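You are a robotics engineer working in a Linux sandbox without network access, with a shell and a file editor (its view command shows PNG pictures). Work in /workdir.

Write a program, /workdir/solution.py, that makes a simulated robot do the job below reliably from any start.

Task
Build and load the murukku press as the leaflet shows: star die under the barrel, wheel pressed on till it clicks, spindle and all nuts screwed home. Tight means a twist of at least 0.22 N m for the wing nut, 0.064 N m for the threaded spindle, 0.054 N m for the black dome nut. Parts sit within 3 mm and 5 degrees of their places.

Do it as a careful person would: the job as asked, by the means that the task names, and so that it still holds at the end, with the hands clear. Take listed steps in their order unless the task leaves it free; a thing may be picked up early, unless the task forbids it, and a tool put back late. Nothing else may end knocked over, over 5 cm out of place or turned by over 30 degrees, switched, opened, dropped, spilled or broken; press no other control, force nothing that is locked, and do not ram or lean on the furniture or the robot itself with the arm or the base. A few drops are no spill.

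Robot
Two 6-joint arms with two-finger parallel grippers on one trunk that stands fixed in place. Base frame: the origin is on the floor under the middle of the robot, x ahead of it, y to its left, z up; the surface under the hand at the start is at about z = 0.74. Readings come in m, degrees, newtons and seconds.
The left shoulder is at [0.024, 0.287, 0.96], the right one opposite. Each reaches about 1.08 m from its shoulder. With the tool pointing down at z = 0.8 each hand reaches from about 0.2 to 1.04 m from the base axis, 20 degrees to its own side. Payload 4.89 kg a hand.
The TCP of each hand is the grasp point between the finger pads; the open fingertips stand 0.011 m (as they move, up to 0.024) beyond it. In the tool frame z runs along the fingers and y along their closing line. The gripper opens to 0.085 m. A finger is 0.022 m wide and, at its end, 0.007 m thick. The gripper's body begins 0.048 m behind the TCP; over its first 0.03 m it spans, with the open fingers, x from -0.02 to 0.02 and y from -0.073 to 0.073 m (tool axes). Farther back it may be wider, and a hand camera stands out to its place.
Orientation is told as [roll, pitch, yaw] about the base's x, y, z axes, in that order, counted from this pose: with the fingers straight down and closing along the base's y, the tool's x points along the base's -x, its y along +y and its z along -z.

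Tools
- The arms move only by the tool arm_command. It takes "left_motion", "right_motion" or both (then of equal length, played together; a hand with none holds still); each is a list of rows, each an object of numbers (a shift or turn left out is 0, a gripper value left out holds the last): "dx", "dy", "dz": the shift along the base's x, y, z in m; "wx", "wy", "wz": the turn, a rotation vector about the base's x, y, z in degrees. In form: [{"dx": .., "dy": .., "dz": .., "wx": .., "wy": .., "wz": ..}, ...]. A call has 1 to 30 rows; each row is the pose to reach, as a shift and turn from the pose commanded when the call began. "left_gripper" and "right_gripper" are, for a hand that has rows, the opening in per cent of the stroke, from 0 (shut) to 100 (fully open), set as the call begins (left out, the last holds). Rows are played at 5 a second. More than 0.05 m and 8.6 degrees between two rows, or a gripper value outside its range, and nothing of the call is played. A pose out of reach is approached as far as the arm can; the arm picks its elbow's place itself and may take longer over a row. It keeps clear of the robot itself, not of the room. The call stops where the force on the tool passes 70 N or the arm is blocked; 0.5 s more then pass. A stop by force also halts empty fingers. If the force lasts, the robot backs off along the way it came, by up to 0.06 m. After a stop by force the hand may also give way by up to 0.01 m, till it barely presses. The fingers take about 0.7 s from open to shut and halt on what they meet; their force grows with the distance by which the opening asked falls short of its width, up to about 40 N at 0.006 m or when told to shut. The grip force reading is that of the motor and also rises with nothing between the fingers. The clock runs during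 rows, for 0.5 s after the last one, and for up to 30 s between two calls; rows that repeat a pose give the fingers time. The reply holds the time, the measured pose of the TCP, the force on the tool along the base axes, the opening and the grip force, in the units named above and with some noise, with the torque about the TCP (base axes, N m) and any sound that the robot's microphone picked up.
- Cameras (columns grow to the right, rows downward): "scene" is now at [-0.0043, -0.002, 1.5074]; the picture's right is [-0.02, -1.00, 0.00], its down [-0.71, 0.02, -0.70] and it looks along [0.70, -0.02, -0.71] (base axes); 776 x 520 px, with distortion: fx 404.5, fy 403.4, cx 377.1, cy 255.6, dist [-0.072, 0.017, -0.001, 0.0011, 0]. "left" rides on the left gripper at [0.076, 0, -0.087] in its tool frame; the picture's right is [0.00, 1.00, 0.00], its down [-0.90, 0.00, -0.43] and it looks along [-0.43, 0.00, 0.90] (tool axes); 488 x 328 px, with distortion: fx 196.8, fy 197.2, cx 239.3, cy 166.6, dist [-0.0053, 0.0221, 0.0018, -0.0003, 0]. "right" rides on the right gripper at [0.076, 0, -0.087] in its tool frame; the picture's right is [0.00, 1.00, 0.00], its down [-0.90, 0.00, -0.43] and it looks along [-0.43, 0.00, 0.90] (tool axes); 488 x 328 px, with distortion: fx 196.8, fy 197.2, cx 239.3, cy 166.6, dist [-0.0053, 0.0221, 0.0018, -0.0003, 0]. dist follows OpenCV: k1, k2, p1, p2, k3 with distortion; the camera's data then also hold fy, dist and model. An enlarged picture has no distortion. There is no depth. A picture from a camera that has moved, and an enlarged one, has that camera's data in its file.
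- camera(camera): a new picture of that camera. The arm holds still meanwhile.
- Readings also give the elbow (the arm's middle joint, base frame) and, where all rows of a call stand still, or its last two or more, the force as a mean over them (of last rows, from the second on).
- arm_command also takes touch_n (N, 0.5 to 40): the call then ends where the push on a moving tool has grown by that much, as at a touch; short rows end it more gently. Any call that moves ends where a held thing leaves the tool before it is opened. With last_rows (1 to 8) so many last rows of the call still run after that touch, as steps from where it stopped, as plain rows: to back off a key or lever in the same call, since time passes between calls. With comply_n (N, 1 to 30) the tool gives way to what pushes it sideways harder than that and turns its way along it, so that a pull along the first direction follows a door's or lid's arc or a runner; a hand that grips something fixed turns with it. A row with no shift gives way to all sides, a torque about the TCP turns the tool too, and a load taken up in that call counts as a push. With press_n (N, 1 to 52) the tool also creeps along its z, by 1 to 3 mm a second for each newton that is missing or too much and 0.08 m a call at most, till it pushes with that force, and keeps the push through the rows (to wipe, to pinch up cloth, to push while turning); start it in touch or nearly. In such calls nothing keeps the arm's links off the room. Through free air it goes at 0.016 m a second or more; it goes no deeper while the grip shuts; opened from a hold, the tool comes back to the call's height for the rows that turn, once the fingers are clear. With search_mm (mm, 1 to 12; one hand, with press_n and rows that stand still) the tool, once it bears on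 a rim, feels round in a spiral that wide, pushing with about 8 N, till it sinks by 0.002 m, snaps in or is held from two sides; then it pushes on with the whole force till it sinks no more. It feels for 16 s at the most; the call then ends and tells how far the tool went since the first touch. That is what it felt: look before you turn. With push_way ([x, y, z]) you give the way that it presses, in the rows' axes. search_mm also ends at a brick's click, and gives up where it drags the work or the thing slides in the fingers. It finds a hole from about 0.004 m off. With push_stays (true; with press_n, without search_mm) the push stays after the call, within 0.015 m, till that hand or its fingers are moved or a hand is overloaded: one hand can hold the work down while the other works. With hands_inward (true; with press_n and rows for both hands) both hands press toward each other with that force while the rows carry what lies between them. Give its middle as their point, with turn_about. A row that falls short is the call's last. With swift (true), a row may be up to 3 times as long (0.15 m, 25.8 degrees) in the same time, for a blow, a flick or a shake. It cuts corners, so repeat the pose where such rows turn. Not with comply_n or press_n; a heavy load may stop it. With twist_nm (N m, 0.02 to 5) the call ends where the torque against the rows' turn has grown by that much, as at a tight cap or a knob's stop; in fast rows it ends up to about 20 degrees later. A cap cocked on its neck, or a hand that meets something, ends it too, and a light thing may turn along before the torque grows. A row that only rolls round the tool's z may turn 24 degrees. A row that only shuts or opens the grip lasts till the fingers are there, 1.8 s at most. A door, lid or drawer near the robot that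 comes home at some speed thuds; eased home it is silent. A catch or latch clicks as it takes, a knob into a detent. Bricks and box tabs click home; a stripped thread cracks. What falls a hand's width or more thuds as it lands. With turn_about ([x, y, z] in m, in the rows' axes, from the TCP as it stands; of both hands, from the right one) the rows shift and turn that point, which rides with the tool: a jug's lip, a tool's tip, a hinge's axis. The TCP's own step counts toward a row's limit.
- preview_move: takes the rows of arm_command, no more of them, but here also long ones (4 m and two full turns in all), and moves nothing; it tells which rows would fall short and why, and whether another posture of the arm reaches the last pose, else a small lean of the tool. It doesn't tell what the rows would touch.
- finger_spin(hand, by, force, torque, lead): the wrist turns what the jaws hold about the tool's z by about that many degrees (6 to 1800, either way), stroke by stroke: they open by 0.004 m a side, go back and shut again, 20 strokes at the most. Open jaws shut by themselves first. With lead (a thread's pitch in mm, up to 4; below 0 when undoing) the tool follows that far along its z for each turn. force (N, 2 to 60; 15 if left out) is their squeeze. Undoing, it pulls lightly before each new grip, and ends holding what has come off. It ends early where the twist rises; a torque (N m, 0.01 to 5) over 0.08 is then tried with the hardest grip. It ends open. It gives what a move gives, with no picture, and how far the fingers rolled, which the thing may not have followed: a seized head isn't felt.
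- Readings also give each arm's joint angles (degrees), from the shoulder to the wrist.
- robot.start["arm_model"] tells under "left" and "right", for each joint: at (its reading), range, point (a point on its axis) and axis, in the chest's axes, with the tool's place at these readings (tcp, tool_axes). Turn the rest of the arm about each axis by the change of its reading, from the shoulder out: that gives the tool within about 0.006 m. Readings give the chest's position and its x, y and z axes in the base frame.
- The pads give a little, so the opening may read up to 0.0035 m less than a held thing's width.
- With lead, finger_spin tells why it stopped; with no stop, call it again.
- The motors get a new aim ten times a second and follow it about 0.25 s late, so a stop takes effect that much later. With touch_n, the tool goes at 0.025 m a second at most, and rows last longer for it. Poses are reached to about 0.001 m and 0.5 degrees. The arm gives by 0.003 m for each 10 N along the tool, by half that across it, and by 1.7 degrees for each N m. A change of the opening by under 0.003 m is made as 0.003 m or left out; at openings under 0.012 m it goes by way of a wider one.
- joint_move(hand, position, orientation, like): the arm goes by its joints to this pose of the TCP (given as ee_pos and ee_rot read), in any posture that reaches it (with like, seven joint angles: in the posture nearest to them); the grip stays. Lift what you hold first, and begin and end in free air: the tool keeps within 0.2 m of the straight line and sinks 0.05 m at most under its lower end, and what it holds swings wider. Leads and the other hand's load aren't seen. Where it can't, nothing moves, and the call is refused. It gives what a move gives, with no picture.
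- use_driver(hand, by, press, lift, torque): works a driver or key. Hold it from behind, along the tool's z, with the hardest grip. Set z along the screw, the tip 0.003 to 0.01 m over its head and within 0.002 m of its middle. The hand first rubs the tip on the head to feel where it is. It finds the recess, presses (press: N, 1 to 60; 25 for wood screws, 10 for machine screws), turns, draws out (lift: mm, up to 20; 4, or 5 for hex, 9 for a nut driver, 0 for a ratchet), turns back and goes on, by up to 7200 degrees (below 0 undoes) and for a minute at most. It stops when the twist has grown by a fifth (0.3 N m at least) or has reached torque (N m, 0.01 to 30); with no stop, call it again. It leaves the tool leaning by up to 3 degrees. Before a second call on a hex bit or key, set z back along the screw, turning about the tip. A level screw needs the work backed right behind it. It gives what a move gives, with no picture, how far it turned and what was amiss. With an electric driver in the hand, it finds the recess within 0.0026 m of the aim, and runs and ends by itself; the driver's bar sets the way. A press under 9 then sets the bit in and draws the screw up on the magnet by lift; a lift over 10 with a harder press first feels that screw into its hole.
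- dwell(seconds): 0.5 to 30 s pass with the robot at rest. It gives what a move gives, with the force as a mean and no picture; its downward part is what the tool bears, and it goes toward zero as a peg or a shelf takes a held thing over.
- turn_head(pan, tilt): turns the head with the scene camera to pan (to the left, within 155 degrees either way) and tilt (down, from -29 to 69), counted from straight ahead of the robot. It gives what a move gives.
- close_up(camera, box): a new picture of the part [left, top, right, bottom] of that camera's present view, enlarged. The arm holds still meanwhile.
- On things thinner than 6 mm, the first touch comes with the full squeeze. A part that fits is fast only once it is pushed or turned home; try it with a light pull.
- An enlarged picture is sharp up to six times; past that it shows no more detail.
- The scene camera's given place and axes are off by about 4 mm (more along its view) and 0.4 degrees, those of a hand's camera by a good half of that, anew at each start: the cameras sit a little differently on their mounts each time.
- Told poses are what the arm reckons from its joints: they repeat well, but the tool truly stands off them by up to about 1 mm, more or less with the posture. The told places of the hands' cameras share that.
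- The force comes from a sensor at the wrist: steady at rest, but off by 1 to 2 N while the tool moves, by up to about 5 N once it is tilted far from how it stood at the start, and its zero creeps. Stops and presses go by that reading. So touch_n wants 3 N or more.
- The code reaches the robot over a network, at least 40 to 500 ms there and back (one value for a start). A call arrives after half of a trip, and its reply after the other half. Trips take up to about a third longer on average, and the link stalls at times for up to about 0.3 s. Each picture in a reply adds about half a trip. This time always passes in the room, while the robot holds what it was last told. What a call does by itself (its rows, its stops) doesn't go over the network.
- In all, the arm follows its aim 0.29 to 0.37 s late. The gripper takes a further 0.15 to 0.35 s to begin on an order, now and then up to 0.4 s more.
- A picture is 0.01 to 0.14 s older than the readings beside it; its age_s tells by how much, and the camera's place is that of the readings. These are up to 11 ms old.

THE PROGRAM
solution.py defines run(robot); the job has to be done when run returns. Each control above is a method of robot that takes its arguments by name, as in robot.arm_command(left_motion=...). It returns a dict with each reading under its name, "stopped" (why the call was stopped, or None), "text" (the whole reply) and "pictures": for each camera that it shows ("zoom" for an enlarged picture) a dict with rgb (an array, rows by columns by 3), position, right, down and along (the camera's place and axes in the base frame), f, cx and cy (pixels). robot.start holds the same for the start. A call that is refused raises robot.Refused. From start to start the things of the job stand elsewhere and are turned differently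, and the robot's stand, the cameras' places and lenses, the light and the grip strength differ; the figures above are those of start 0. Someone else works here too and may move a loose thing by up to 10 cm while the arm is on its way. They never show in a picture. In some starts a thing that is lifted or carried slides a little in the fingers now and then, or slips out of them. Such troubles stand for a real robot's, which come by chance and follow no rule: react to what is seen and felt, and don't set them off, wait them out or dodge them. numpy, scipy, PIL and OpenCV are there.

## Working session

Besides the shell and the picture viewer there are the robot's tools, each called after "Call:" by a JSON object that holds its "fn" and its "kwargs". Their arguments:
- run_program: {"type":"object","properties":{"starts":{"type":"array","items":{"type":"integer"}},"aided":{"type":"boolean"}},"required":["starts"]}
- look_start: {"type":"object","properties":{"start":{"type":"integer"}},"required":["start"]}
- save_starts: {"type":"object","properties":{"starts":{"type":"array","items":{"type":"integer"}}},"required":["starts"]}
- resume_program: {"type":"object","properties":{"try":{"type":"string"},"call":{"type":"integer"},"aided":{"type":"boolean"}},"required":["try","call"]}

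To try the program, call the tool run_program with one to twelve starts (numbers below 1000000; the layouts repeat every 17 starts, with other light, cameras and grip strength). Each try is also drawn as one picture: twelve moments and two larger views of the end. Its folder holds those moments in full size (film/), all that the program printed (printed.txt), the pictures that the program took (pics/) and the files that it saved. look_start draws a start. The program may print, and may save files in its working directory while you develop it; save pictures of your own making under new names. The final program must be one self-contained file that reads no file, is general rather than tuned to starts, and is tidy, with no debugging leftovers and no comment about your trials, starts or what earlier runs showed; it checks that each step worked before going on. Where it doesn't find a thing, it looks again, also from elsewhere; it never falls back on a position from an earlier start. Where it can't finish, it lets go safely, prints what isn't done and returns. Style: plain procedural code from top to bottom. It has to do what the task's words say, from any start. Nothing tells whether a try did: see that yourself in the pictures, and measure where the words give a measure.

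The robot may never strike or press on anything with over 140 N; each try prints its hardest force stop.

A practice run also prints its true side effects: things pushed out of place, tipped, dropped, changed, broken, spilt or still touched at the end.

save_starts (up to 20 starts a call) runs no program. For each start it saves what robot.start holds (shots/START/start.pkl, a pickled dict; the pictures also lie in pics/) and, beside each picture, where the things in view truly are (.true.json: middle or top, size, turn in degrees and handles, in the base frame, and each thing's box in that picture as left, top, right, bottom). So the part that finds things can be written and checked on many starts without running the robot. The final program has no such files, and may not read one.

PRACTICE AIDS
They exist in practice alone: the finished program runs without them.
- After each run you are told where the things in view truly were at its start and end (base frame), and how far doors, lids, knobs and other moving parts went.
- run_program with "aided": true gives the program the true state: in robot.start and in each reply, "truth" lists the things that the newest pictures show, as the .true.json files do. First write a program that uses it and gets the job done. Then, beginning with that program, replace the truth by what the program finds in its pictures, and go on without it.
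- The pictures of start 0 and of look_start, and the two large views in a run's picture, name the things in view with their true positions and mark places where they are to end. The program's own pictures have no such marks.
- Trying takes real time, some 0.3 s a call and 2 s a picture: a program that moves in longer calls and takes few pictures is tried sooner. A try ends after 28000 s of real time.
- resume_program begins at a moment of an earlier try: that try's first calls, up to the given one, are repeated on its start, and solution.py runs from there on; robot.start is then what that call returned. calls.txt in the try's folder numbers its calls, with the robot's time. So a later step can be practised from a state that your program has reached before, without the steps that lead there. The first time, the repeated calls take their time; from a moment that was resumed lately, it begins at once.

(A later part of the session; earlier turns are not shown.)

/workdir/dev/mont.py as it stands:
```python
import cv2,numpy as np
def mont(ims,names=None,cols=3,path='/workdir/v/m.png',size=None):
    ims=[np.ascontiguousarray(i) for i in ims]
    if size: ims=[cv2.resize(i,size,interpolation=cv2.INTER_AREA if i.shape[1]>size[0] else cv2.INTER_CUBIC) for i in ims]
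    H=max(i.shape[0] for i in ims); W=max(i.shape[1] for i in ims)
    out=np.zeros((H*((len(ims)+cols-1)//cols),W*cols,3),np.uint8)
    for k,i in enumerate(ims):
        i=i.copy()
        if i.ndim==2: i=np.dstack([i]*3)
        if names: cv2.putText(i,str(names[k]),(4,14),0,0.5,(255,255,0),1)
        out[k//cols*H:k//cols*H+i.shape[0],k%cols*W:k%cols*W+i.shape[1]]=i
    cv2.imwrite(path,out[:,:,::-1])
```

```bash
cd /workdir && ls -la . src dev runs && cat src/a_geom.py src/b_shapes.py
```

```text
.:
total 52
drwxr-xr-x  9 agent agent 4096 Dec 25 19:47 .
drwxr-xr-x 22 root  root  4096 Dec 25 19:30 ..
drwxr-xr-x  2 agent agent 4096 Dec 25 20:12 dev
drwxr-xr-x  2 agent agent 4096 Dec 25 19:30 pics
drwxr-xr-x 15 agent agent 4096 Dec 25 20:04 runs
drwxr-xr-x 19 agent agent 4096 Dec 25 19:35 shots
-rw-r--r--  1 agent agent 8413 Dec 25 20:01 solution.py
drwxr-xr-x  2 agent agent 4096 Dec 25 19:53 src
drwxr-xr-x  3 agent agent 4096 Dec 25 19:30 start0
drwxr-xr-x  2 agent agent 4096 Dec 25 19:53 v

dev:
total 32
drwxr-xr-x 2 agent agent 4096 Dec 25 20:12 .
drwxr-xr-x 9 agent agent 4096 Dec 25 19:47 ..
-rw-r--r-- 1 agent agent 3121 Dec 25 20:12 LL.pkl
-rw-r--r-- 1 agent agent 2000 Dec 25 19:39 base.py
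-rw-r--r-- 1 agent agent 4590 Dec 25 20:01 coll.py
-rw-r--r-- 1 agent agent 3021 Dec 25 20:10 lib.py
-rw-r--r-- 1 agent agent  669 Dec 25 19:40 mont.py

runs:
total 60
drwxr-xr-x 15 agent agent 4096 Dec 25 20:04 .
drwxr-xr-x  9 agent agent 4096 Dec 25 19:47 ..
drwxr-xr-x  3 agent agent 4096 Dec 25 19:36 002_start1
drwxr-xr-x  4 agent agent 4096 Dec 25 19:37 003_start0
drwxr-xr-x  4 agent agent 4096 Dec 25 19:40 004_start0
drwxr-xr-x  4 agent agent 4096 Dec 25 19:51 005_start0
drwxr-xr-x  4 agent agent 4096 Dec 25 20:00 006_start0
drwxr-xr-x  4 agent agent 4096 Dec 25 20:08 007_start1
drwxr-xr-x  4 agent agent 4096 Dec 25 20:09 007_start10
drwxr-xr-x  4 agent agent 4096 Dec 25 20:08 007_start2
drwxr-xr-x  4 agent agent 4096 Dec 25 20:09 007_start3
drwxr-xr-x  4 agent agent 4096 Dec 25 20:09 007_start4
drwxr-xr-x  4 agent agent 4096 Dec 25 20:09 007_start5
drwxr-xr-x  4 agent agent 4096 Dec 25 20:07 007_start7
drwxr-xr-x  4 agent agent 4096 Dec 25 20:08 007_start8

src:
total 28
drwxr-xr-x 2 agent agent 4096 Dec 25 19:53 .
drwxr-xr-x 9 agent agent 4096 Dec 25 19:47 ..
-rw-r--r-- 1 agent agent 3823 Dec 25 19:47 a_geom.py
-rw-r--r-- 1 agent agent 5300 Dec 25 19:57 b_shapes.py
-rw-r--r-- 1 agent agent 4905 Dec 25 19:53 d_fit.py
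import itertools

import cv2
import numpy as np
from scipy.spatial.transform import Rotation

# ---------------------------------------------------------------- frames

MM = 0.001
X, Y, Z = np.eye(3)
HANDS = ("left", "right")
DOWN = np.diag([-1.0, 1.0, -1.0, 1.0])
MIRROR = np.diag([1.0, -1.0, 1.0, 1.0])


def shift(x=0.0, y=0.0, z=0.0):
    T = np.eye(4)
    T[:3, 3] = x, y, z
    return T


def turn(axis, degrees=1.0):
    T = np.eye(4)
    T[:3, :3] = cv2.Rodrigues(np.radians(degrees) * np.asarray(axis, float))[0]
    return T


def inverse(T):
    out = np.eye(4)
    out[:3, :3] = T[:3, :3].T
    out[:3, 3] = -T[:3, :3].T @ T[:3, 3]
    return out


def apply(T, points):
    return np.asarray(points) @ T[:3, :3].T + T[:3, 3]


def unit(v):
    return v / np.maximum(np.linalg.norm(v, axis=-1, keepdims=True), 1e-12)


def angle(a, b):
    return np.degrees(np.arctan2(np.linalg.norm(np.cross(a, b)), np.dot(a, b)))


def heading(v):
    return np.degrees(np.arctan2(v[1], v[0]))


def wrap(degrees, period=360):
    return (degrees + period / 2) % period - period / 2


def turn_between(A, B):
    """The rotation vector, in degrees, that turns frame A into frame B."""
    return Rotation.from_matrix(B[:3, :3] @ A[:3, :3].T).as_rotvec(degrees=True)


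def turned_about(T, point, axis, degrees=1.0):
    return shift(*point) @ turn(axis, degrees) @ shift(*-np.asarray(point)) @ T


def moved_to(T, point):
    return shift(*(np.asarray(point) - T[:3, 3])) @ T


def aligned(T, old, new):
    """T, turned about its origin by the least turn that takes direction old to new."""
    axis = np.cross(old, new)
    if np.linalg.norm(axis) < 1e-9:
        axis = np.cross(old, [0.6, 0.48, 0.64])
    return turned_about(T, T[:3, 3], unit(axis), angle(old, new))


# ---------------------------------------------------------------- arms

SHOULDER = np.array([0.06, -0.42, 0.96])
UPPER_ARM, FOREARM, WRIST_SIDE, WRIST_AHEAD, TOOL_LENGTH = 0.425, 0.392, 0.134, 0.1, 0.242
JOINT_LOW = np.array([-100, -60, 9, -30, 15, -171])
JOINT_HIGH = np.array([100, 108, 158, 240, 165, 171])


def sided(hand, T):
    """The left arm is the right one's mirror image."""
    return MIRROR @ T @ MIRROR if hand == "left" else T


def arm_frames(hand, q):
    """Frames at shoulder, elbow, first wrist joint, wrist centre and TCP."""
    shoulder = shift(*SHOULDER) @ turn(Z, q[0]) @ turn(Y, q[1])
    elbow = shoulder @ shift(z=UPPER_ARM) @ turn(Y, q[2])
    wrist = elbow @ shift(z=FOREARM) @ turn(Y, -q[3])
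    centre = wrist @ shift(WRIST_AHEAD, WRIST_SIDE) @ turn(X, 90 - q[4])
    tcp = centre @ turn(Z, -q[5]) @ DOWN @ shift(z=TOOL_LENGTH)
    return [sided(hand, T) for T in (shoulder, elbow, wrist, centre, tcp)]


def joints_for(hand, tool):
    """Joint angles for a tool pose with the elbow up, or None if it is out of reach."""
    T = sided(hand, tool)
    w = T[:3, 3] - TOOL_LENGTH * T[:3, 2] - SHOULDER
    radius = np.hypot(w[0], w[1])
    if radius < 0.25:
        return None
    q1 = heading(w) - np.degrees(np.arcsin(WRIST_SIDE / radius))
    plane = turn(Z, -q1)[:3, :3]
    w, R = plane @ w, plane @ T[:3, :3]
    pitch = np.arctan2(-R[0, 2], -R[2, 2])
    ahead, up = w[0] - WRIST_AHEAD * np.cos(pitch), w[2] + WRIST_AHEAD * np.sin(pitch)
    cosine = (ahead ** 2 + up ** 2 - UPPER_ARM ** 2 - FOREARM ** 2) / (2 * UPPER_ARM * FOREARM)
    if abs(cosine) > 1:
        return None
    q3 = np.arccos(cosine)
    q2 = np.arctan2(ahead, up) - np.arctan2(FOREARM * np.sin(q3), UPPER_ARM + FOREARM * cosine)
    rest = turn(Y, -np.degrees(pitch))[:3, :3] @ R @ DOWN[:3, :3]
    q5 = np.pi / 2 - np.arctan2(-rest[1, 2], rest[2, 2])
    q6 = np.arctan2(rest[0, 1], rest[0, 0])
    q = np.r_[q1, np.degrees([q2, q3, q2 + q3 - pitch, q5, q6])]
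    return q if np.all(q > JOINT_LOW) and np.all(q < JOINT_HIGH) else None


# ---------------------------------------------------------------- shapes (given in mm)

def circle(radius, z, count, x=0.0, y=0.0):
    a = np.linspace(0, 2 * np.pi, count, endpoint=False)
    return np.c_[x + radius * np.cos(a), y + radius * np.sin(a), np.full(count, z)]


def ring(inner, outer, low, high, x=0.0, y=0.0, top=None):
    """A tube along z; top is its outer radius at the upper end if it tapers."""
    top = outer if top is None else top
    rims = {(outer, low), (top, high), (inner, low), (inner, high)}
    return {"ring": MM * np.array([x, y, inner, outer, top, low, high]),
            "circles": [MM * np.array([x, y, r, z]) for r, z in sorted(rims) if r > 0], "lines": [],
            "loops": [MM * circle(r, z, 12 + 2 * int(outer), x, y) for r, z in ((outer, low), (top, high))]}


def prism(outline, low, high, pose=np.eye(4), corners=True):
    """A convex outline, counter-clockwise, raised from low to high."""
    under, over = (MM * np.c_[outline, np.full(len(outline), z)] for z in (low, high))
    normals = np.r_[unit(np.cross(np.roll(under, -1, 0) - under, Z)), [-Z, Z]] @ pose[:3, :3].T
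    under, over = apply(pose, under), apply(pose, over)
    lines = [(loop[i - 1], loop[i]) for loop in (under, over) for i in range(len(loop))]
    return {"normals": normals, "offsets": np.sum(normals * np.r_[under, under[:1], over[:1]], 1),
            "circles": [], "lines": lines + (list(zip(under, over)) if corners else []), "loops": [under, over]}


def box(x0, x1, y0, y1, z0, z1, pose=np.eye(4)):
    return prism([(x0, y0), (x1, y0), (x1, y1), (x0, y1)], z0, z1, pose)


def marks(circles=(), lines=()):
    """Edges on a face: circles as (x, y, radius, z), lines as pairs of points."""
    return {"circles": [MM * np.array(c) for c in circles], "lines": [MM * np.array(ends) for ends in lines]}


def between(a, b, step):
    count = int(np.max(np.linalg.norm(b - a, axis=-1)) / step) + 2
    return np.linspace(a, b, count).reshape(-1, 3)


def surface(shape, step=4 * MM):
    """Points all over the outside of the shape."""
    points = []
    for solid in shape:
        if "loops" in solid:
            under, over = solid["loops"]
            for i in range(len(under)):
                side = between(np.array([under[i - 1], over[i - 1]]), np.array([under[i], over[i]]), step)[2:]
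                low, high = side[::2], side[1::2]
                points += [between(low, high, step), between(low, under.mean(0) + 0 * low, step),
                           between(high, over.mean(0) + 0 * high, step)]
    points = np.concatenate(points)
    return points[np.unique(np.round(points / (0.7 * step)), axis=0, return_index=True)[1]]


def hidden(shape, points, eye):
    """Which of the points the shape hides from the eye."""
    ray = eye - points
    ray[np.abs(ray) < 1e-9] = 1e-9
    out = np.zeros(len(points), bool)
    skin = 0.15 * MM
    for solid in shape:
        if "ring" in solid:
            x, y, inner, outer, top, low, high = solid["ring"]
            ends = (np.array([[low + skin], [high - skin]]) - points[:, 2]) / ray[:, 2]
            flat = points[:, :2] - (x, y)
            a, b, c = np.sum(ray[:, :2] ** 2, 1), np.sum(flat * ray[:, :2], 1), np.sum(flat ** 2, 1)
            wall, bore = (np.sqrt(np.maximum(b * b - a * (c - r * r), 0))
                          for r in (min(outer, top) - skin, inner + skin))
            enter = np.maximum(np.maximum(ends.min(0), (-b - wall) / a), 0)
            leave = np.minimum(ends.max(0), (-b + wall) / a)
            out |= (enter < leave) & ~((inner > 0) & (enter >= (-b - bore) / a) & (leave <= (-b + bore) / a))
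        elif "normals" in solid:
            slope = ray @ solid["normals"].T + 1e-12
            cross = (solid["offsets"] - skin - points @ solid["normals"].T) / slope
            enter = np.maximum(np.where(slope < 0, cross, 0).max(1), 0)
            out |= enter < np.where(slope > 0, cross, 1).min(1)
    return out


def limbs(solid, eye):
    """The two straight outlines of a ring as the eye sees it."""
    x, y, _, outer, top, low, high = solid["ring"]
    to_eye = eye - (x, y, low)
    facing = (outer + (top - outer) * to_eye[2] / (high - low)) / max(np.hypot(*to_eye[:2]), 1e-9)
    angles = np.arctan2(to_eye[1], to_eye[0]) + np.arccos(np.clip(facing, -1, 1)) * np.array([-1, 1])
    return [[(x + r * np.cos(a), y + r * np.sin(a), z) for r, z in ((outer, low), (top, high))]
            for a in angles if abs(facing) < 0.95]


def edge_points(shape, eye, step):
    """Points and directions along the edges and outlines of the shape that the eye sees."""
    points, ways = [], []
    for solid in shape:
        for x, y, radius, z in solid["circles"]:
            points.append(circle(radius, z, int(2 * np.pi * radius / step) + 1, x, y))
            ways.append(np.cross(Z, points[-1] - (x, y, z)) / radius)
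        for a, b in np.array(solid["lines"] + (limbs(solid, eye) if "ring" in solid else [])):
            count = int(np.linalg.norm(b - a) / step + 0.6)
            points.append(a + np.outer((np.arange(count) + 0.5) / max(count, 1), b - a))
            ways.append(np.tile(unit(b - a), (count, 1)))
    points, ways = np.concatenate(points), np.concatenate(ways)
    seen = ~hidden(shape, points, eye)
    return points[seen], ways[seen]
```

```bash
cd /workdir && cat src/d_fit.py dev/lib.py dev/base.py dev/coll.py; cat /tmp/cal.py
```

```text
# ---------------------------------------------------------------- fitting shapes to pictures

def make_view(picture, lens=np.eye(4), blocks=()):
    """A picture with its camera frame; blocks are (shape, pose) pairs that stand in the way."""
    eye = np.eye(4)
    axes = np.array([picture[k] for k in ("right", "down", "along")]).T
    eye[:3, :3], eye[:3, 3] = Rotation.from_matrix(axes).as_matrix(), picture["position"]
    rgb = np.asarray(picture["rgb"])
    return {"rgb": rgb, "tone": np.log(cv2.GaussianBlur(rgb.astype(np.float32), (0, 0), 0.8) + 20),
            "eye": eye @ lens, "f": picture["f"], "centre": np.array([picture["cx"], picture["cy"]]),
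            "blocks": list(blocks)}


def project(view, points):
    local = apply(inverse(view["eye"]), points)
    return view["centre"] + view["f"] * local[..., :2] / np.maximum(local[..., 2:], 1e-3)


def rays(view, pixels):
    flat = (np.asarray(pixels, float) - view["centre"]) / view["f"]
    return unit(np.concatenate([flat, np.ones_like(flat[..., :1])], -1)) @ view["eye"][:3, :3].T


def at_height(view, pixels, z):
    way = rays(view, pixels)
    return view["eye"][:3, 3] + way * (z - view["eye"][2, 3]) / way[..., 2:]


def sample(image, pixels):
    pixels = pixels.astype(np.float32)
    return cv2.remap(image, pixels[..., 0], pixels[..., 1], cv2.INTER_LINEAR, borderMode=cv2.BORDER_REPLICATE)


def pixel_size(view, point):
    return np.linalg.norm(point - view["eye"][:3, 3]) / view["f"]


def outline_in(view, shape, pose, spacing):
    """The shape's visible edge points (in its own frame), their pixels and the pixels' normals."""
    eye = view["eye"][:3, 3]
    points, ways = edge_points(shape, apply(inverse(pose), eye), spacing * pixel_size(view, pose[:3, 3]))
    world = apply(pose, points)
    pixels = project(view, world)
    along = unit(project(view, apply(pose, points + 1e-4 * ways)) - pixels)
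    keep = np.all((pixels > 3) & (pixels < np.array(view["rgb"].shape[1::-1]) - 4), 1)
    for other, place in view["blocks"]:
        keep &= ~hidden(other, apply(inverse(place), world), apply(inverse(place), eye))
    return points[keep], pixels[keep], along[keep, ::-1] * (1, -1)


def nearest_edges(view, pixels, normals, reach):
    """For each pixel, the distance along its normal to the likeliest edge, and how clear that is."""
    steps = np.arange(-np.ceil(reach) - 2, np.ceil(reach) + 2.1, 0.5)
    line = pixels[:, None] + steps[:, None] * normals[:, None]
    side = normals[:, None, ::-1] * (1, -1)
    tone = sum(sample(view["tone"], line + k * side) for k in (-2, 0, 2)) / 3
    slope = np.linalg.norm(tone[:, 2:] - tone[:, :-2], axis=2)
    before, here, after = slope[:, :-2], slope[:, 1:-1], slope[:, 2:]
    where = steps[2:-2] + 0.25 * (before - after) / np.minimum(before - 2 * here + after, -1e-6)
    clear = here ** 2 / (here ** 2 + 0.06 ** 2) * (here >= before) * (here > after)
    best = np.argmax(clear * np.exp(-np.minimum(0.5 * (where / (0.6 * reach)) ** 2, 30)), 1)
    rows = np.arange(len(pixels))
    return np.clip(where[rows, best], -2 * reach, 2 * reach), clear[rows, best]


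def nudge(x):
    """A small shift (mm) and turn (degrees) as a frame."""
    return shift(*MM * x[:3]) @ turn(x[3:6])


def refine(scenes, spread, reaches=(8, 6, 4, 3, 2, 2), spacing=6):
    """Fits the parameters x, expected within spread of zero, so that the (view, shape, pose) triples
    of scenes(x) lie on the pictures' edges. Gives x and the share of the edges found in each view."""
    spread = np.asarray(spread, float)
    x = np.zeros(len(spread))
    for reach in reaches:
        A, b, shares = np.diag(1 / spread ** 2), -x / spread ** 2, []
        varied = [scenes(x + 0.01 * e) for e in np.eye(len(x))]
        for i, (view, shape, pose) in enumerate(scenes(x)):
            points, pixels, normals = outline_in(view, shape, pose, spacing)
            if len(points) < 8:
                shares.append(0.0)
                continue
            miss, clear = nearest_edges(view, pixels, normals, reach)
            J = np.array([np.sum((project(v[i][0], apply(v[i][2], points)) - pixels) * normals, 1) / 0.01
                          for v in varied]).T
            weight = clear / (1 + (miss / (0.5 * reach)) ** 2) ** 2 * spacing / (6 * reach ** 2)
            A += J.T @ (J * weight[:, None])
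            b += J.T @ (weight * miss)
            shares.append(float(np.mean(clear * np.exp(-0.5 * (miss / 1.5) ** 2))))
        x = x + np.linalg.solve(A, b)
    return x, np.array(shares)


def fit_pose(views, shape, guess, spread, axes=np.eye(4), **options):
    """The shape's pose near the guess; spread is the doubt along and about the given axes."""
    at = moved_to(axes, guess[:3, 3])
    rest = inverse(at) @ guess
    x, shares = refine(lambda x: [(view, shape, at @ nudge(x) @ rest) for view in views], spread, **options)
    return at @ nudge(x) @ rest, shares


import sys,glob,pickle,json,time
sys.path.insert(0,'/workdir/dev')
from mont import mont
for _f in sorted(glob.glob('/workdir/src/*.py')): exec(compile(open(_f).read(),_f,'exec'))
np.set_printoptions(precision=4,suppress=True,linewidth=170)
def draw(view,shape,pose,img=None,col=(0,255,0),spacing=5,k=1):
    if img is None:
        img=view['rgb'].copy()
        if k!=1: img=cv2.resize(img,None,fx=k,fy=k,interpolation=cv2.INTER_CUBIC)
    _,px,_=outline_in(view,shape,pose,spacing)
    for u,v in (px+0.5)*k-0.5: cv2.circle(img,(int(round(u*8)),int(round(v*8))),6,col,-1,cv2.LINE_AA,3)
    return img
def rect(view,T,x0,x1,y0,y1,res=0.1,grid=5):
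    xs=np.arange(x0,x1,res); ys=np.arange(y1,y0,-res)
    P=np.stack(np.broadcast_arrays(xs[None,:],ys[:,None],0*xs[None,:]),-1)*MM
    im=sample(view['rgb'],project(view,apply(T,P))).copy()
    ov=im.copy()
    for x in range(int(np.ceil(x0/grid))*grid,int(x1),grid):
        u=int((x-x0)/res); cv2.line(ov,(u,0),(u,im.shape[0]),(0,255,255),1); cv2.putText(im,str(x),(u+1,im.shape[0]-3),0,0.35,(255,255,0),1); cv2.putText(ov,str(x),(u+1,im.shape[0]-3),0,0.35,(255,255,0),1)
    for y in range(int(np.ceil(y0/grid))*grid,int(y1),grid):
        v=int((y1-y)/res); cv2.line(ov,(0,v),(im.shape[1],v),(0,255,255),1); cv2.putText(im,str(y),(1,v-2),0,0.35,(255,255,0),1); cv2.putText(ov,str(y),(1,v-2),0,0.35,(255,255,0),1)
    return cv2.addWeighted(im,0.7,ov,0.3,0)
from scipy.spatial import cKDTree
def measure(fn,p0,items,free=None,reaches=(5,4,3,2,2,2),spread=[2,2,2,2,2,5],damp=1.0):
    "items: list of [views,pose]; joint fit of dims and poses"
    p=dict(p0); free=free or list(p)
    for reach in reaches:
        S=fn(**p); V=[fn(**dict(p,**{k:p[k]+0.02})) for k in free]; n=len(free)
        A=np.eye(n)*damp; b=np.zeros(n); keep=[]
        for it in items:
            Ap=np.diag(np.r_[np.zeros(n),1/np.array(spread,float)**2]); bp=np.zeros(n+6)
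            for v in it[0]:
                pts,px,nr=outline_in(v,S,it[1],4)
                if len(pts)<8: continue
                miss,clear=nearest_edges(v,px,nr,reach); J=[]
                for s in V:
                    q,qx,_=outline_in(v,s,it[1],4); dd,i=cKDTree(q).query(pts); j=np.sum((qx[i]-px)*nr,1)/0.02
                    j[dd>0.06*MM]=0; J.append(j)
                for e in np.eye(6): J.append(np.sum((project(v,apply(it[1]@nudge(0.01*e),pts))-px)*nr,1)/0.01)
                J=np.array(J).T; w=clear/(1+(miss/(0.5*reach))**2)**2/reach**2
                Ap+=J.T@(J*w[:,None]); bp+=J.T@(w*miss)
            D=np.linalg.inv(Ap[n:,n:]); A+=Ap[:n,:n]-Ap[:n,n:]@D@Ap[n:,:n]; b+=bp[:n]-Ap[:n,n:]@D@bp[n:]; keep.append((D,Ap,bp))
        x=np.linalg.solve(A,b)
        for k,dx in zip(free,x): p[k]+=dx
        for it,(D,Ap,bp) in zip(items,keep): it[1]=it[1]@nudge(D@(bp[n:]-Ap[n:,:n]@x))
    print({k:round(float(v),2) for k,v in p.items()}); return p
DATA={0:'006_start0',**{s:f'007_start{s}' for s in (1,2,3,4,5,7,8,10)}}
def data(s): return pickle.load(open(f'/workdir/runs/{DATA[s]}/data.pkl','rb'))
import numpy as np, pickle, time
from scipy.spatial.transform import Rotation as Rot
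R0=np.diag([-1.,1.,-1.])
S={}
def rpy(r=0,p=0,y=0): return Rot.from_euler('xyz',[r,p,y],degrees=True).as_matrix()@R0
def pose(h): return np.array(S['r'][h+'_ee_pos']), rpy(*S['r'][h+'_ee_rot'])
def call(name,**k):
    r=getattr(S['robot'],name)(**k)
    if 'left_ee_pos' in r: S['r']=r
    return r
def rows_to(h,p,R,step=0.045,ang=8.):
    p0,Ra=pose(h); d=np.array(p)-p0; w=Rot.from_matrix(R@Ra.T).as_rotvec(degrees=True)
    n=int(max(1,np.ceil(np.linalg.norm(d)/step),np.ceil(np.linalg.norm(w)/ang)))
    return [dict(zip(('dx','dy','dz','wx','wy','wz'),map(float,np.r_[d,w]*i/n))) for i in range(1,n+1)]
def move(h,p,R=None,grip=None,step=0.045,hold=0,**k):
    if R is None: R=pose(h)[1]
    while True:
        rows=rows_to(h,p,R,step); rows+= [rows[-1]]*hold
        a={h+'_motion':rows[:30]}
        if grip is not None: a[h+'_gripper']=grip
        r=call('arm_command',**a,**k)
        if len(rows)<=30 or r['stopped']: return r
def show(tag,h):
    r=S['r']; print(tag,'t',r['time'],r[h+'_ee_pos'],r[h+'_ee_rot'],'F',r[h+'_force'],'T',r[h+'_torque'],'w',r[h+'_width'],r[h+'_grasp_force'],'stop',r['stopped'], 'q', r[h+'_joint angles'])
def proj(c,P):
    d=np.asarray(P)-c['position']; x=d@c['right']/(d@c['along']); y=d@c['down']/(d@c['along'])
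    return np.stack([c['cx']+c['f']*x,c['cy']+c['f']*y],-1)
def handcam(h):
    p,R=pose(h)
    return dict(position=p+R@[0.076,0,-0.087],right=R@[0,1.,0],down=R@[-0.903,0,-0.43],along=R@[-0.43,0,0.903],f=196.8,cx=239.3,cy=166.6)
def zoom(h,P,rad):
    c=handcam(h); u,v=proj(c,P); s=rad*c['f']/((np.asarray(P)-c['position'])@c['along'])
    box=[max(0,u-s*1.49),max(0,v-s),min(487,u+s*1.49),min(327,v+s)]
    return call('close_up',camera=h,box=[int(round(b)) for b in box])['pictures']['zoom']
def look_pose(P,R,dist):
    return np.asarray(P)-R@np.array([-0.43,0,0.903])*dist-R@[0.076,0,-0.087]
def begin(robot):
    S['robot']=robot; S['r']=robot.start
import pickle
def run(robot):
    now=dict(robot.start); out={}
    def call(name,**k):
        r=getattr(robot,name)(**k)
        if 'left_ee_pos' in r: now.update(r)
        return r
    def tool(h):
        T=np.eye(4); T[:3,:3]=Rotation.from_euler('xyz',now[h+'_ee_rot'],degrees=True).as_matrix(); return shift(*now[h+'_ee_pos'])@T@DOWN
    def go(h,G,grip=None):
        q0=np.delete(now[h+'_joint angles'],2); q1=joints_for(h,G); A=tool(h)
        n=int(max(np.abs(q1-q0)[3:].max()/7,np.abs(q1-q0)[:3].max()/2.5,np.linalg.norm(G[:3,3]-A[:3,3])/0.035,np.linalg.norm(turn_between(A,G))/7))+1
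        P=[moved_to(arm_frames(h,q0+(q1-q0)*i/n)[-1],A[:3,3]+(G[:3,3]-A[:3,3])*i/n) for i in range(1,n+1)]+[G]
        for k in range(0,len(P),18):
            A=tool(h)
            a={h+'_motion':[dict(zip(('dx','dy','dz','wx','wy','wz'),map(float,np.r_[p[:3,3]-A[:3,3],turn_between(A,p)]))) for p in P[k:k+18]]}
            if grip is not None: a[h+'_gripper']=grip
            r=call('arm_command',**a)
            if r['stopped']: print('STOP',r['stopped'])
    CAM=np.array([[0,-.9027,-.4302,.0756],[1,0,0,0],[0,-.4302,.9027,-.0874],[0,0,0,1]])
    def shot(h,name,box):
        p=call('close_up',camera=h,box=[int(round(b)) for b in box])['pictures']['zoom']
        if h!='scene': p['tool']=tool(h); p['w']=now[h+'_width']
        out[name]=p
    def zoom(h,name,P,rad):
        l=apply(inverse(tool(h)@CAM),P); u,v=239.3+196.8*l[0]/l[2],166.6+197.2*l[1]/l[2]; s=rad*197/l[2]
        shot(h,name,[max(0,u-1.49*s),max(0,v-s),min(487,u+1.49*s),min(327,v+s)])
    def look(P,yaw,pitch,d):
        R=turn(Z,yaw)@turn(Y,pitch)@DOWN
        return moved_to(R,np.array(P)-(R@CAM)[:3,2]*d-(R@CAM)[:3,3])
    th=[]
    def note(r):
        for t in r['truth']['things'] if isinstance(r['truth'],dict) else r['truth']:
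            if not any(t['name']==o['name'] and np.allclose(t['centre'],o['centre'],atol=0.004) for o in th): th.append(t)
    note(robot.start)
    for h in HANDS:
        shot(h,h+'_fa',[95,185,215,265]); shot(h,h+'_fb',[270,185,390,265])
    go('left',shift(.42,.55,1.12)@DOWN); go('right',shift(.42,-.55,1.12)@DOWN)
    note(call('camera',camera='scene'))
    B=np.array([t for t in th if 'bridge' in t['name']][0]['centre'])+[.04,-.295,-.021]
    sc=robot.start['pictures']['scene']
    def sp(P):
        d=np.array(P)-sc['position']; return np.array([sc['cx']+sc['f']*(d@sc['right'])/(d@sc['along']),sc['cy']+sc['f']*(d@sc['down'])/(d@sc['along'])])
    for i,y in enumerate((.38,0,-.38)):
        U=np.array([sp(B+[a,y+b,0]) for a in (-.29,.22) for b in (-.2,.2)])
        shot('scene',f'scene{i}',np.r_[np.maximum(U.min(0),0),np.minimum(U.max(0),(775,519))])
    shot('scene','leaflet',np.r_[np.maximum(sp(B+[.3,.55,.3]),0),sp(B+[.1,-.15,0])])
    for h,s in (('left',1),('right',-1)):
        for i,y in enumerate((.42,.14)):
            go(h,moved_to(turn(Y,-4)@DOWN,B+[-.135,s*y,.33]))
            for j,(xa,xb) in enumerate(((-.3,-.05),(-.1,.2))):
                l=apply(inverse(tool(h)@CAM),np.array([B+[a,s*y+b,0] for a in (xa,xb) for b in (-.2,.2)])); U=np.c_[239.3+196.8*l[:,0]/l[:,2],166.6+197.2*l[:,1]/l[:,2]]
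                shot(h,f'{h}_survey{i}{j}',np.r_[np.maximum(U.min(0),0),np.minimum(U.max(0),(487,327))])
            note(call('camera',camera=h))
        for i,(yaw,pitch) in enumerate(((0,-10),(-s*90,0),(s*60,-5),(-s*160,10))):
            G=look(B+[0,0,.05],yaw,pitch,.36)
            if joints_for(h,G) is not None: go(h,G); zoom(h,f'{h}_base{i}',B+[0,0,.05],0.11)
        go(h,moved_to(DOWN,B+[-.2,s*.15,.28]))
        for k,t in enumerate(sorted(th,key=lambda t:s*t['centre'][1])):
            P=np.array(t['centre'])
            if (P[1]>B[1])!=(h=='left') or 'sleeve' in t['name'] and k%2 or 'washer' in t['name'] and k%2: continue
            got=[]
            for yaw,pitch in ((0,15),(0,5),(0,-5),(0,-15),(40,-10),(-40,-10),(20,-25),(-20,-25),(40,-35),(-40,-35)):
                for d in (.26,.3,.36,.42):
                    G=look(P,yaw,pitch,d); a=(G@CAM)[:3,2]
                    near=abs(G[1,3]-B[1])<.2 and G[0,3]>B[0]-.12
                    if joints_for(h,G) is not None and G[2,3]>(.97 if near else .89) and len(got)<2 and all(angle(a,g)>24 for g in got):
                        go(h,G); zoom(h,f"{t['name']}|{k}|{h}|{len(got)}",P,np.linalg.norm(t['size'])/2*0.8+0.012); got.append(a)
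                        out[f"{t['name']}|{k}|{h}|{len(got)-1}"]['truth']=t
            go(h,tool(h)) if False else None
        go(h,shift(.42,s*.55,1.12)@DOWN)
    out['things']=th; out['B']=B
    pickle.dump(out,open('data.pkl','wb'))
exec(open('/workdir/dev/lib.py').read())
import inspect
def P0(f): return {k:float(v.default) for k,v in inspect.signature(f).parameters.items()}
def base(px=55.3,py=150.5,pz=7.7,tx=36,ty=72,t0=41.5,t1=52,leg=54.2,ri=29.6,ro=33,rz=55.9,hole=20.7,sy=115.2,sz=10.5,stud=58,sr=3.8,top=160.5,bx0=50.6,bx1=56.8,by=39.6,bz=18,si=29,so=32.3):
    return [box(-px,px,-py,py,0,pz),box(-tx,tx,-ty,ty,t0,t1),box(-tx,tx,leg,ty,pz,t0),box(-tx,tx,-ty,-leg,pz,t0),ring(ri,ro,t1,rz),marks([(0,0,hole,t1)]),box(bx0,bx1,-by,by,pz,bz)]+[r for s in (-1,1) for r in (ring(si,so,pz,sz,y=s*sy),ring(0,sr,t1,top,y=s*stud))]
def pads(a=43.85,b=48.9,heel=-26.4,h=42.6,sil=8.7,tip=11.1):
    return [marks(lines=[l for s in (-1,1) for l in (((11,s*a,heel),(11,s*a,5)),((11,s*b,heel),(11,s*b,5)),((11,s*a,heel),(11,s*b,heel)),((-11,s*h,heel+6),(-11,s*h,5)),((-5,s*h,tip),(5,s*h,tip)),((10.04,s*a,sil),(10.04,s*b,sil)))])]
CAM=np.eye(4); CAM[:3,:3]=Rotation.from_matrix([[0.001,-.9027,-.4302],[1,0.001,0.0003],[0,-.4302,.9027]]).as_matrix(); CAM[:3,3]=[.0755,-.0001,-.0874]
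if __name__=='__main__':
  pb=P0(base); pp=P0(pads); D={}
  for s in DATA:
    d=data(s); D[s]={k:d[k] for k in d if '_base' in k or '_f' in k or k=='B'}
  for it in range(2):
    LL={}; items=[]; fit=[]
    for s,d in D.items():
      for h in HANDS:
        F=[make_view(d[h+k]) for k in ('_fa','_fb')]; V=[make_view(d[k]) for k in d if k.startswith(h+'_base')]
        T=d[h+'_fa']['tool']; B0=shift(*d['B']); SP=pads(**pp); SB=base(**pb)
        wl=lambda v,x: dict(v,eye=v['eye']@nudge(x))
        x0,s0=refine(lambda x:[(wl(v,x),SP,T) for v in F],[2,2,3,.2,.2,.2],reaches=(40,30,20,12,8,5,3,2,2))
        B,_=fit_pose([wl(v,x0) for v in V],SB,B0,[3,3,2,.1,.1,1],reaches=(8,6,4,3))
        x,s1=refine(lambda x:[(wl(wl(v,x0),x),SP,T) for v in F]+[(wl(wl(v,x0),x),SB,B@nudge(x[6:])) for v in V],[2,2,3,.3,.3,.3,2,2,2,.1,.1,1],reaches=(4,3,2,2))
        L=nudge(x0)@nudge(x); B=B@nudge(x[6:]); LL[s,h]=L
        if it: print(s,h,x0.round(2),s0.round(2),'+',x[:6].round(2),'B',((B[:3,3]-d['B'])*1000).round(2),turn_between(np.eye(4),B).round(2),s1[2:].round(2), 'told',((inverse(T)@F[0]['eye'])[:3,3]*1000).round(1))
        items.append([[dict(v,eye=v['eye']@L) for v in V],B]); fit.append([[dict(v,eye=v['eye']@L) for v in F],T])
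    pb=measure(base,pb,items,reaches=(3,2,2),spread=[2,2,1,.1,.1,1],free=[k for k in pb if k not in('t1','ty','stud')]); pp=measure(pads,pp,fit,reaches=(4,3,2),spread=[.01]*6,free=['a','b','h','sil','tip'])
    print('mean lens',np.mean([L[:3,3] for L in LL.values()],0)*1000,np.std([L[:3,3] for L in LL.values()],0)*1000)
  pickle.dump(LL,open('/workdir/dev/LL.pkl','wb'))
```

```bash
cd /workdir && cp /tmp/cal.py dev/cal.py; ls v; ls shots/0 shots/0/pics; cat shots/0/pics/*scene*.true.json | head -80; cat dev/mont.py; ls runs/007_start1 runs/007_start1/film
```

```text
m.png
m1.png
m2.png
m3.png
m_left.png
m_right.png
shots/0:
pics
start.pkl

shots/0/pics:
000_left.json
000_left.png
000_left.true.json
000_right.json
000_right.png
000_right.true.json
000_scene.json
000_scene.png
000_scene.true.json
{"time_s": 0.0, "things": [{"name": "catch pan", "centre": [0.639, 0.227, 0.767], "size": [0.104, 0.108, 0.03], "yaw": 93.0, "tilt": 0, "foot_top_z": [0.752, 0.782], "box": [249, 262, 296, 304]}, {"name": "brass star die", "centre": [0.596, -0.018, 0.758], "size": [0.056, 0.056, 0.012], "yaw": -88.0, "tilt": 0, "foot_top_z": [0.752, 0.764], "box": [363, 287, 387, 308]}, {"name": "spare steel die", "centre": [0.699, 0.103, 0.758], "size": [0.056, 0.056, 0.012], "yaw": 6.0, "tilt": 0, "foot_top_z": [0.752, 0.764], "box": [315, 256, 337, 275]}, {"name": "spare steel die", "centre": [0.793, -0.435, 0.756], "size": [0.056, 0.056, 0.012], "yaw": 137.0, "tilt": 24, "foot_top_z": [0.735, 0.778], "box": [515, 230, 535, 248]}, {"name": "brass barrel", "centre": [0.775, 0.423, 0.783], "size": [0.049, 0.049, 0.062], "yaw": -137.0, "tilt": 0, "foot_top_z": [0.752, 0.814], "box": [192, 224, 219, 255]}, {"name": "dough log", "centre": [0.604, 0.371, 0.77], "size": [0.039, 0.039, 0.036], "yaw":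 -42.0, "tilt": 0, "foot_top_z": [0.752, 0.788], "box": [199, 283, 220, 304]}, {"name": "piston", "centre": [0.904, 0.127, 0.77], "size": [0.042, 0.042, 0.036], "yaw": -93.0, "tilt": 0, "foot_top_z": [0.752, 0.788], "box": [315, 204, 330, 220]}, {"name": "green bridge bar", "centre": [0.765, 0.295, 0.773], "size": [0.146, 0.03, 0.022], "yaw": -90.0, "tilt": 0, "foot_top_z": [0.762, 0.784], "box": [225, 238, 284, 252]}, {"name": "pillar sleeve", "centre": [0.865, -0.21, 0.794], "size": [0.016, 0.015, 0.084], "yaw": -90.0, "tilt": 0, "foot_top_z": [0.752, 0.836], "box": [437, 198, 447, 226]}, {"name": "thick washer", "centre": [0.785, -0.21, 0.763], "size": [0.02, 0.019, 0.002], "yaw": -90.0, "tilt": 0, "foot_top_z": [0.762, 0.764], "box": [441, 237, 449, 242]}, {"name": "pillar sleeve", "centre": [0.865, -0.265, 0.794], "size": [0.016, 0.015, 0.084], "yaw": -90.0, "tilt": 0, "foot_top_z": [0.752, 0.836], "box": [457, 198, 467, 226]}, {"name": "thick washer", "centre": [0.785, -0.265, 0.763], "size": [0.02, 0.019, 0.002], "yaw": -90.0, "tilt": 0, "foot_top_z": [0.762, 0.764], "box": [461, 237, 469, 242]}, {"name": "wing nut", "centre": [0.601, -0.318, 0.76], "size": [0.037, 0.016, 0.02], "yaw": 54.0, "tilt": 90, "foot_top_z": [0.752, 0.768], "box": [493, 287, 509, 299]}, {"name": "wing nut", "centre": [0.718, -0.395, 0.76], "size": [0.037, 0.016, 0.02], "yaw": -171.0, "tilt": 90, "foot_top_z": [0.752, 0.768], "box": [513, 253, 524, 263]}, {"name": "threaded spindle", "centre": [0.856, -0.307, 0.763], "size": [0.026, 0.026, 0.098], "yaw": -17.0, "tilt": 83, "foot_top_z": [0.742, 0.784], "box": [464, 215, 491, 230]}, {"name": "red hand wheel", "centre": [0.597, -0.182, 0.761], "size": [0.078, 0.076, 0.018], "yaw": -10.0, "tilt": 0, "foot_top_z": [0.752, 0.77], "box": [428, 283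, 461, 310]}]}import cv2,numpy as np
def mont(ims,names=None,cols=3,path='/workdir/v/m.png',size=None):
    ims=[np.ascontiguousarray(i) for i in ims]
    if size: ims=[cv2.resize(i,size,interpolation=cv2.INTER_AREA if i.shape[1]>size[0] else cv2.INTER_CUBIC) for i in ims]
    H=max(i.shape[0] for i in ims); W=max(i.shape[1] for i in ims)
    out=np.zeros((H*((len(ims)+cols-1)//cols),W*cols,3),np.uint8)
    for k,i in enumerate(ims):
        i=i.copy()
        if i.ndim==2: i=np.dstack([i]*3)
        if names: cv2.putText(i,str(names[k]),(4,14),0,0.5,(255,255,0),1)
        out[k//cols*H:k//cols*H+i.shape[0],k%cols*W:k%cols*W+i.shape[1]]=i
    cv2.imwrite(path,out[:,:,::-1])
runs/007_start1:
calls.txt
data.pkl
film
film.png
pics
printed.txt
solution.py

runs/007_start1/film:
00_0s.png
01_12s.png
02_23s.png
03_44s.png
04_64s.png
05_85s.png
06_99s.png
07_119s.png
08_146s.png
09_177s.png
10_198s.png
11_234s.png
```

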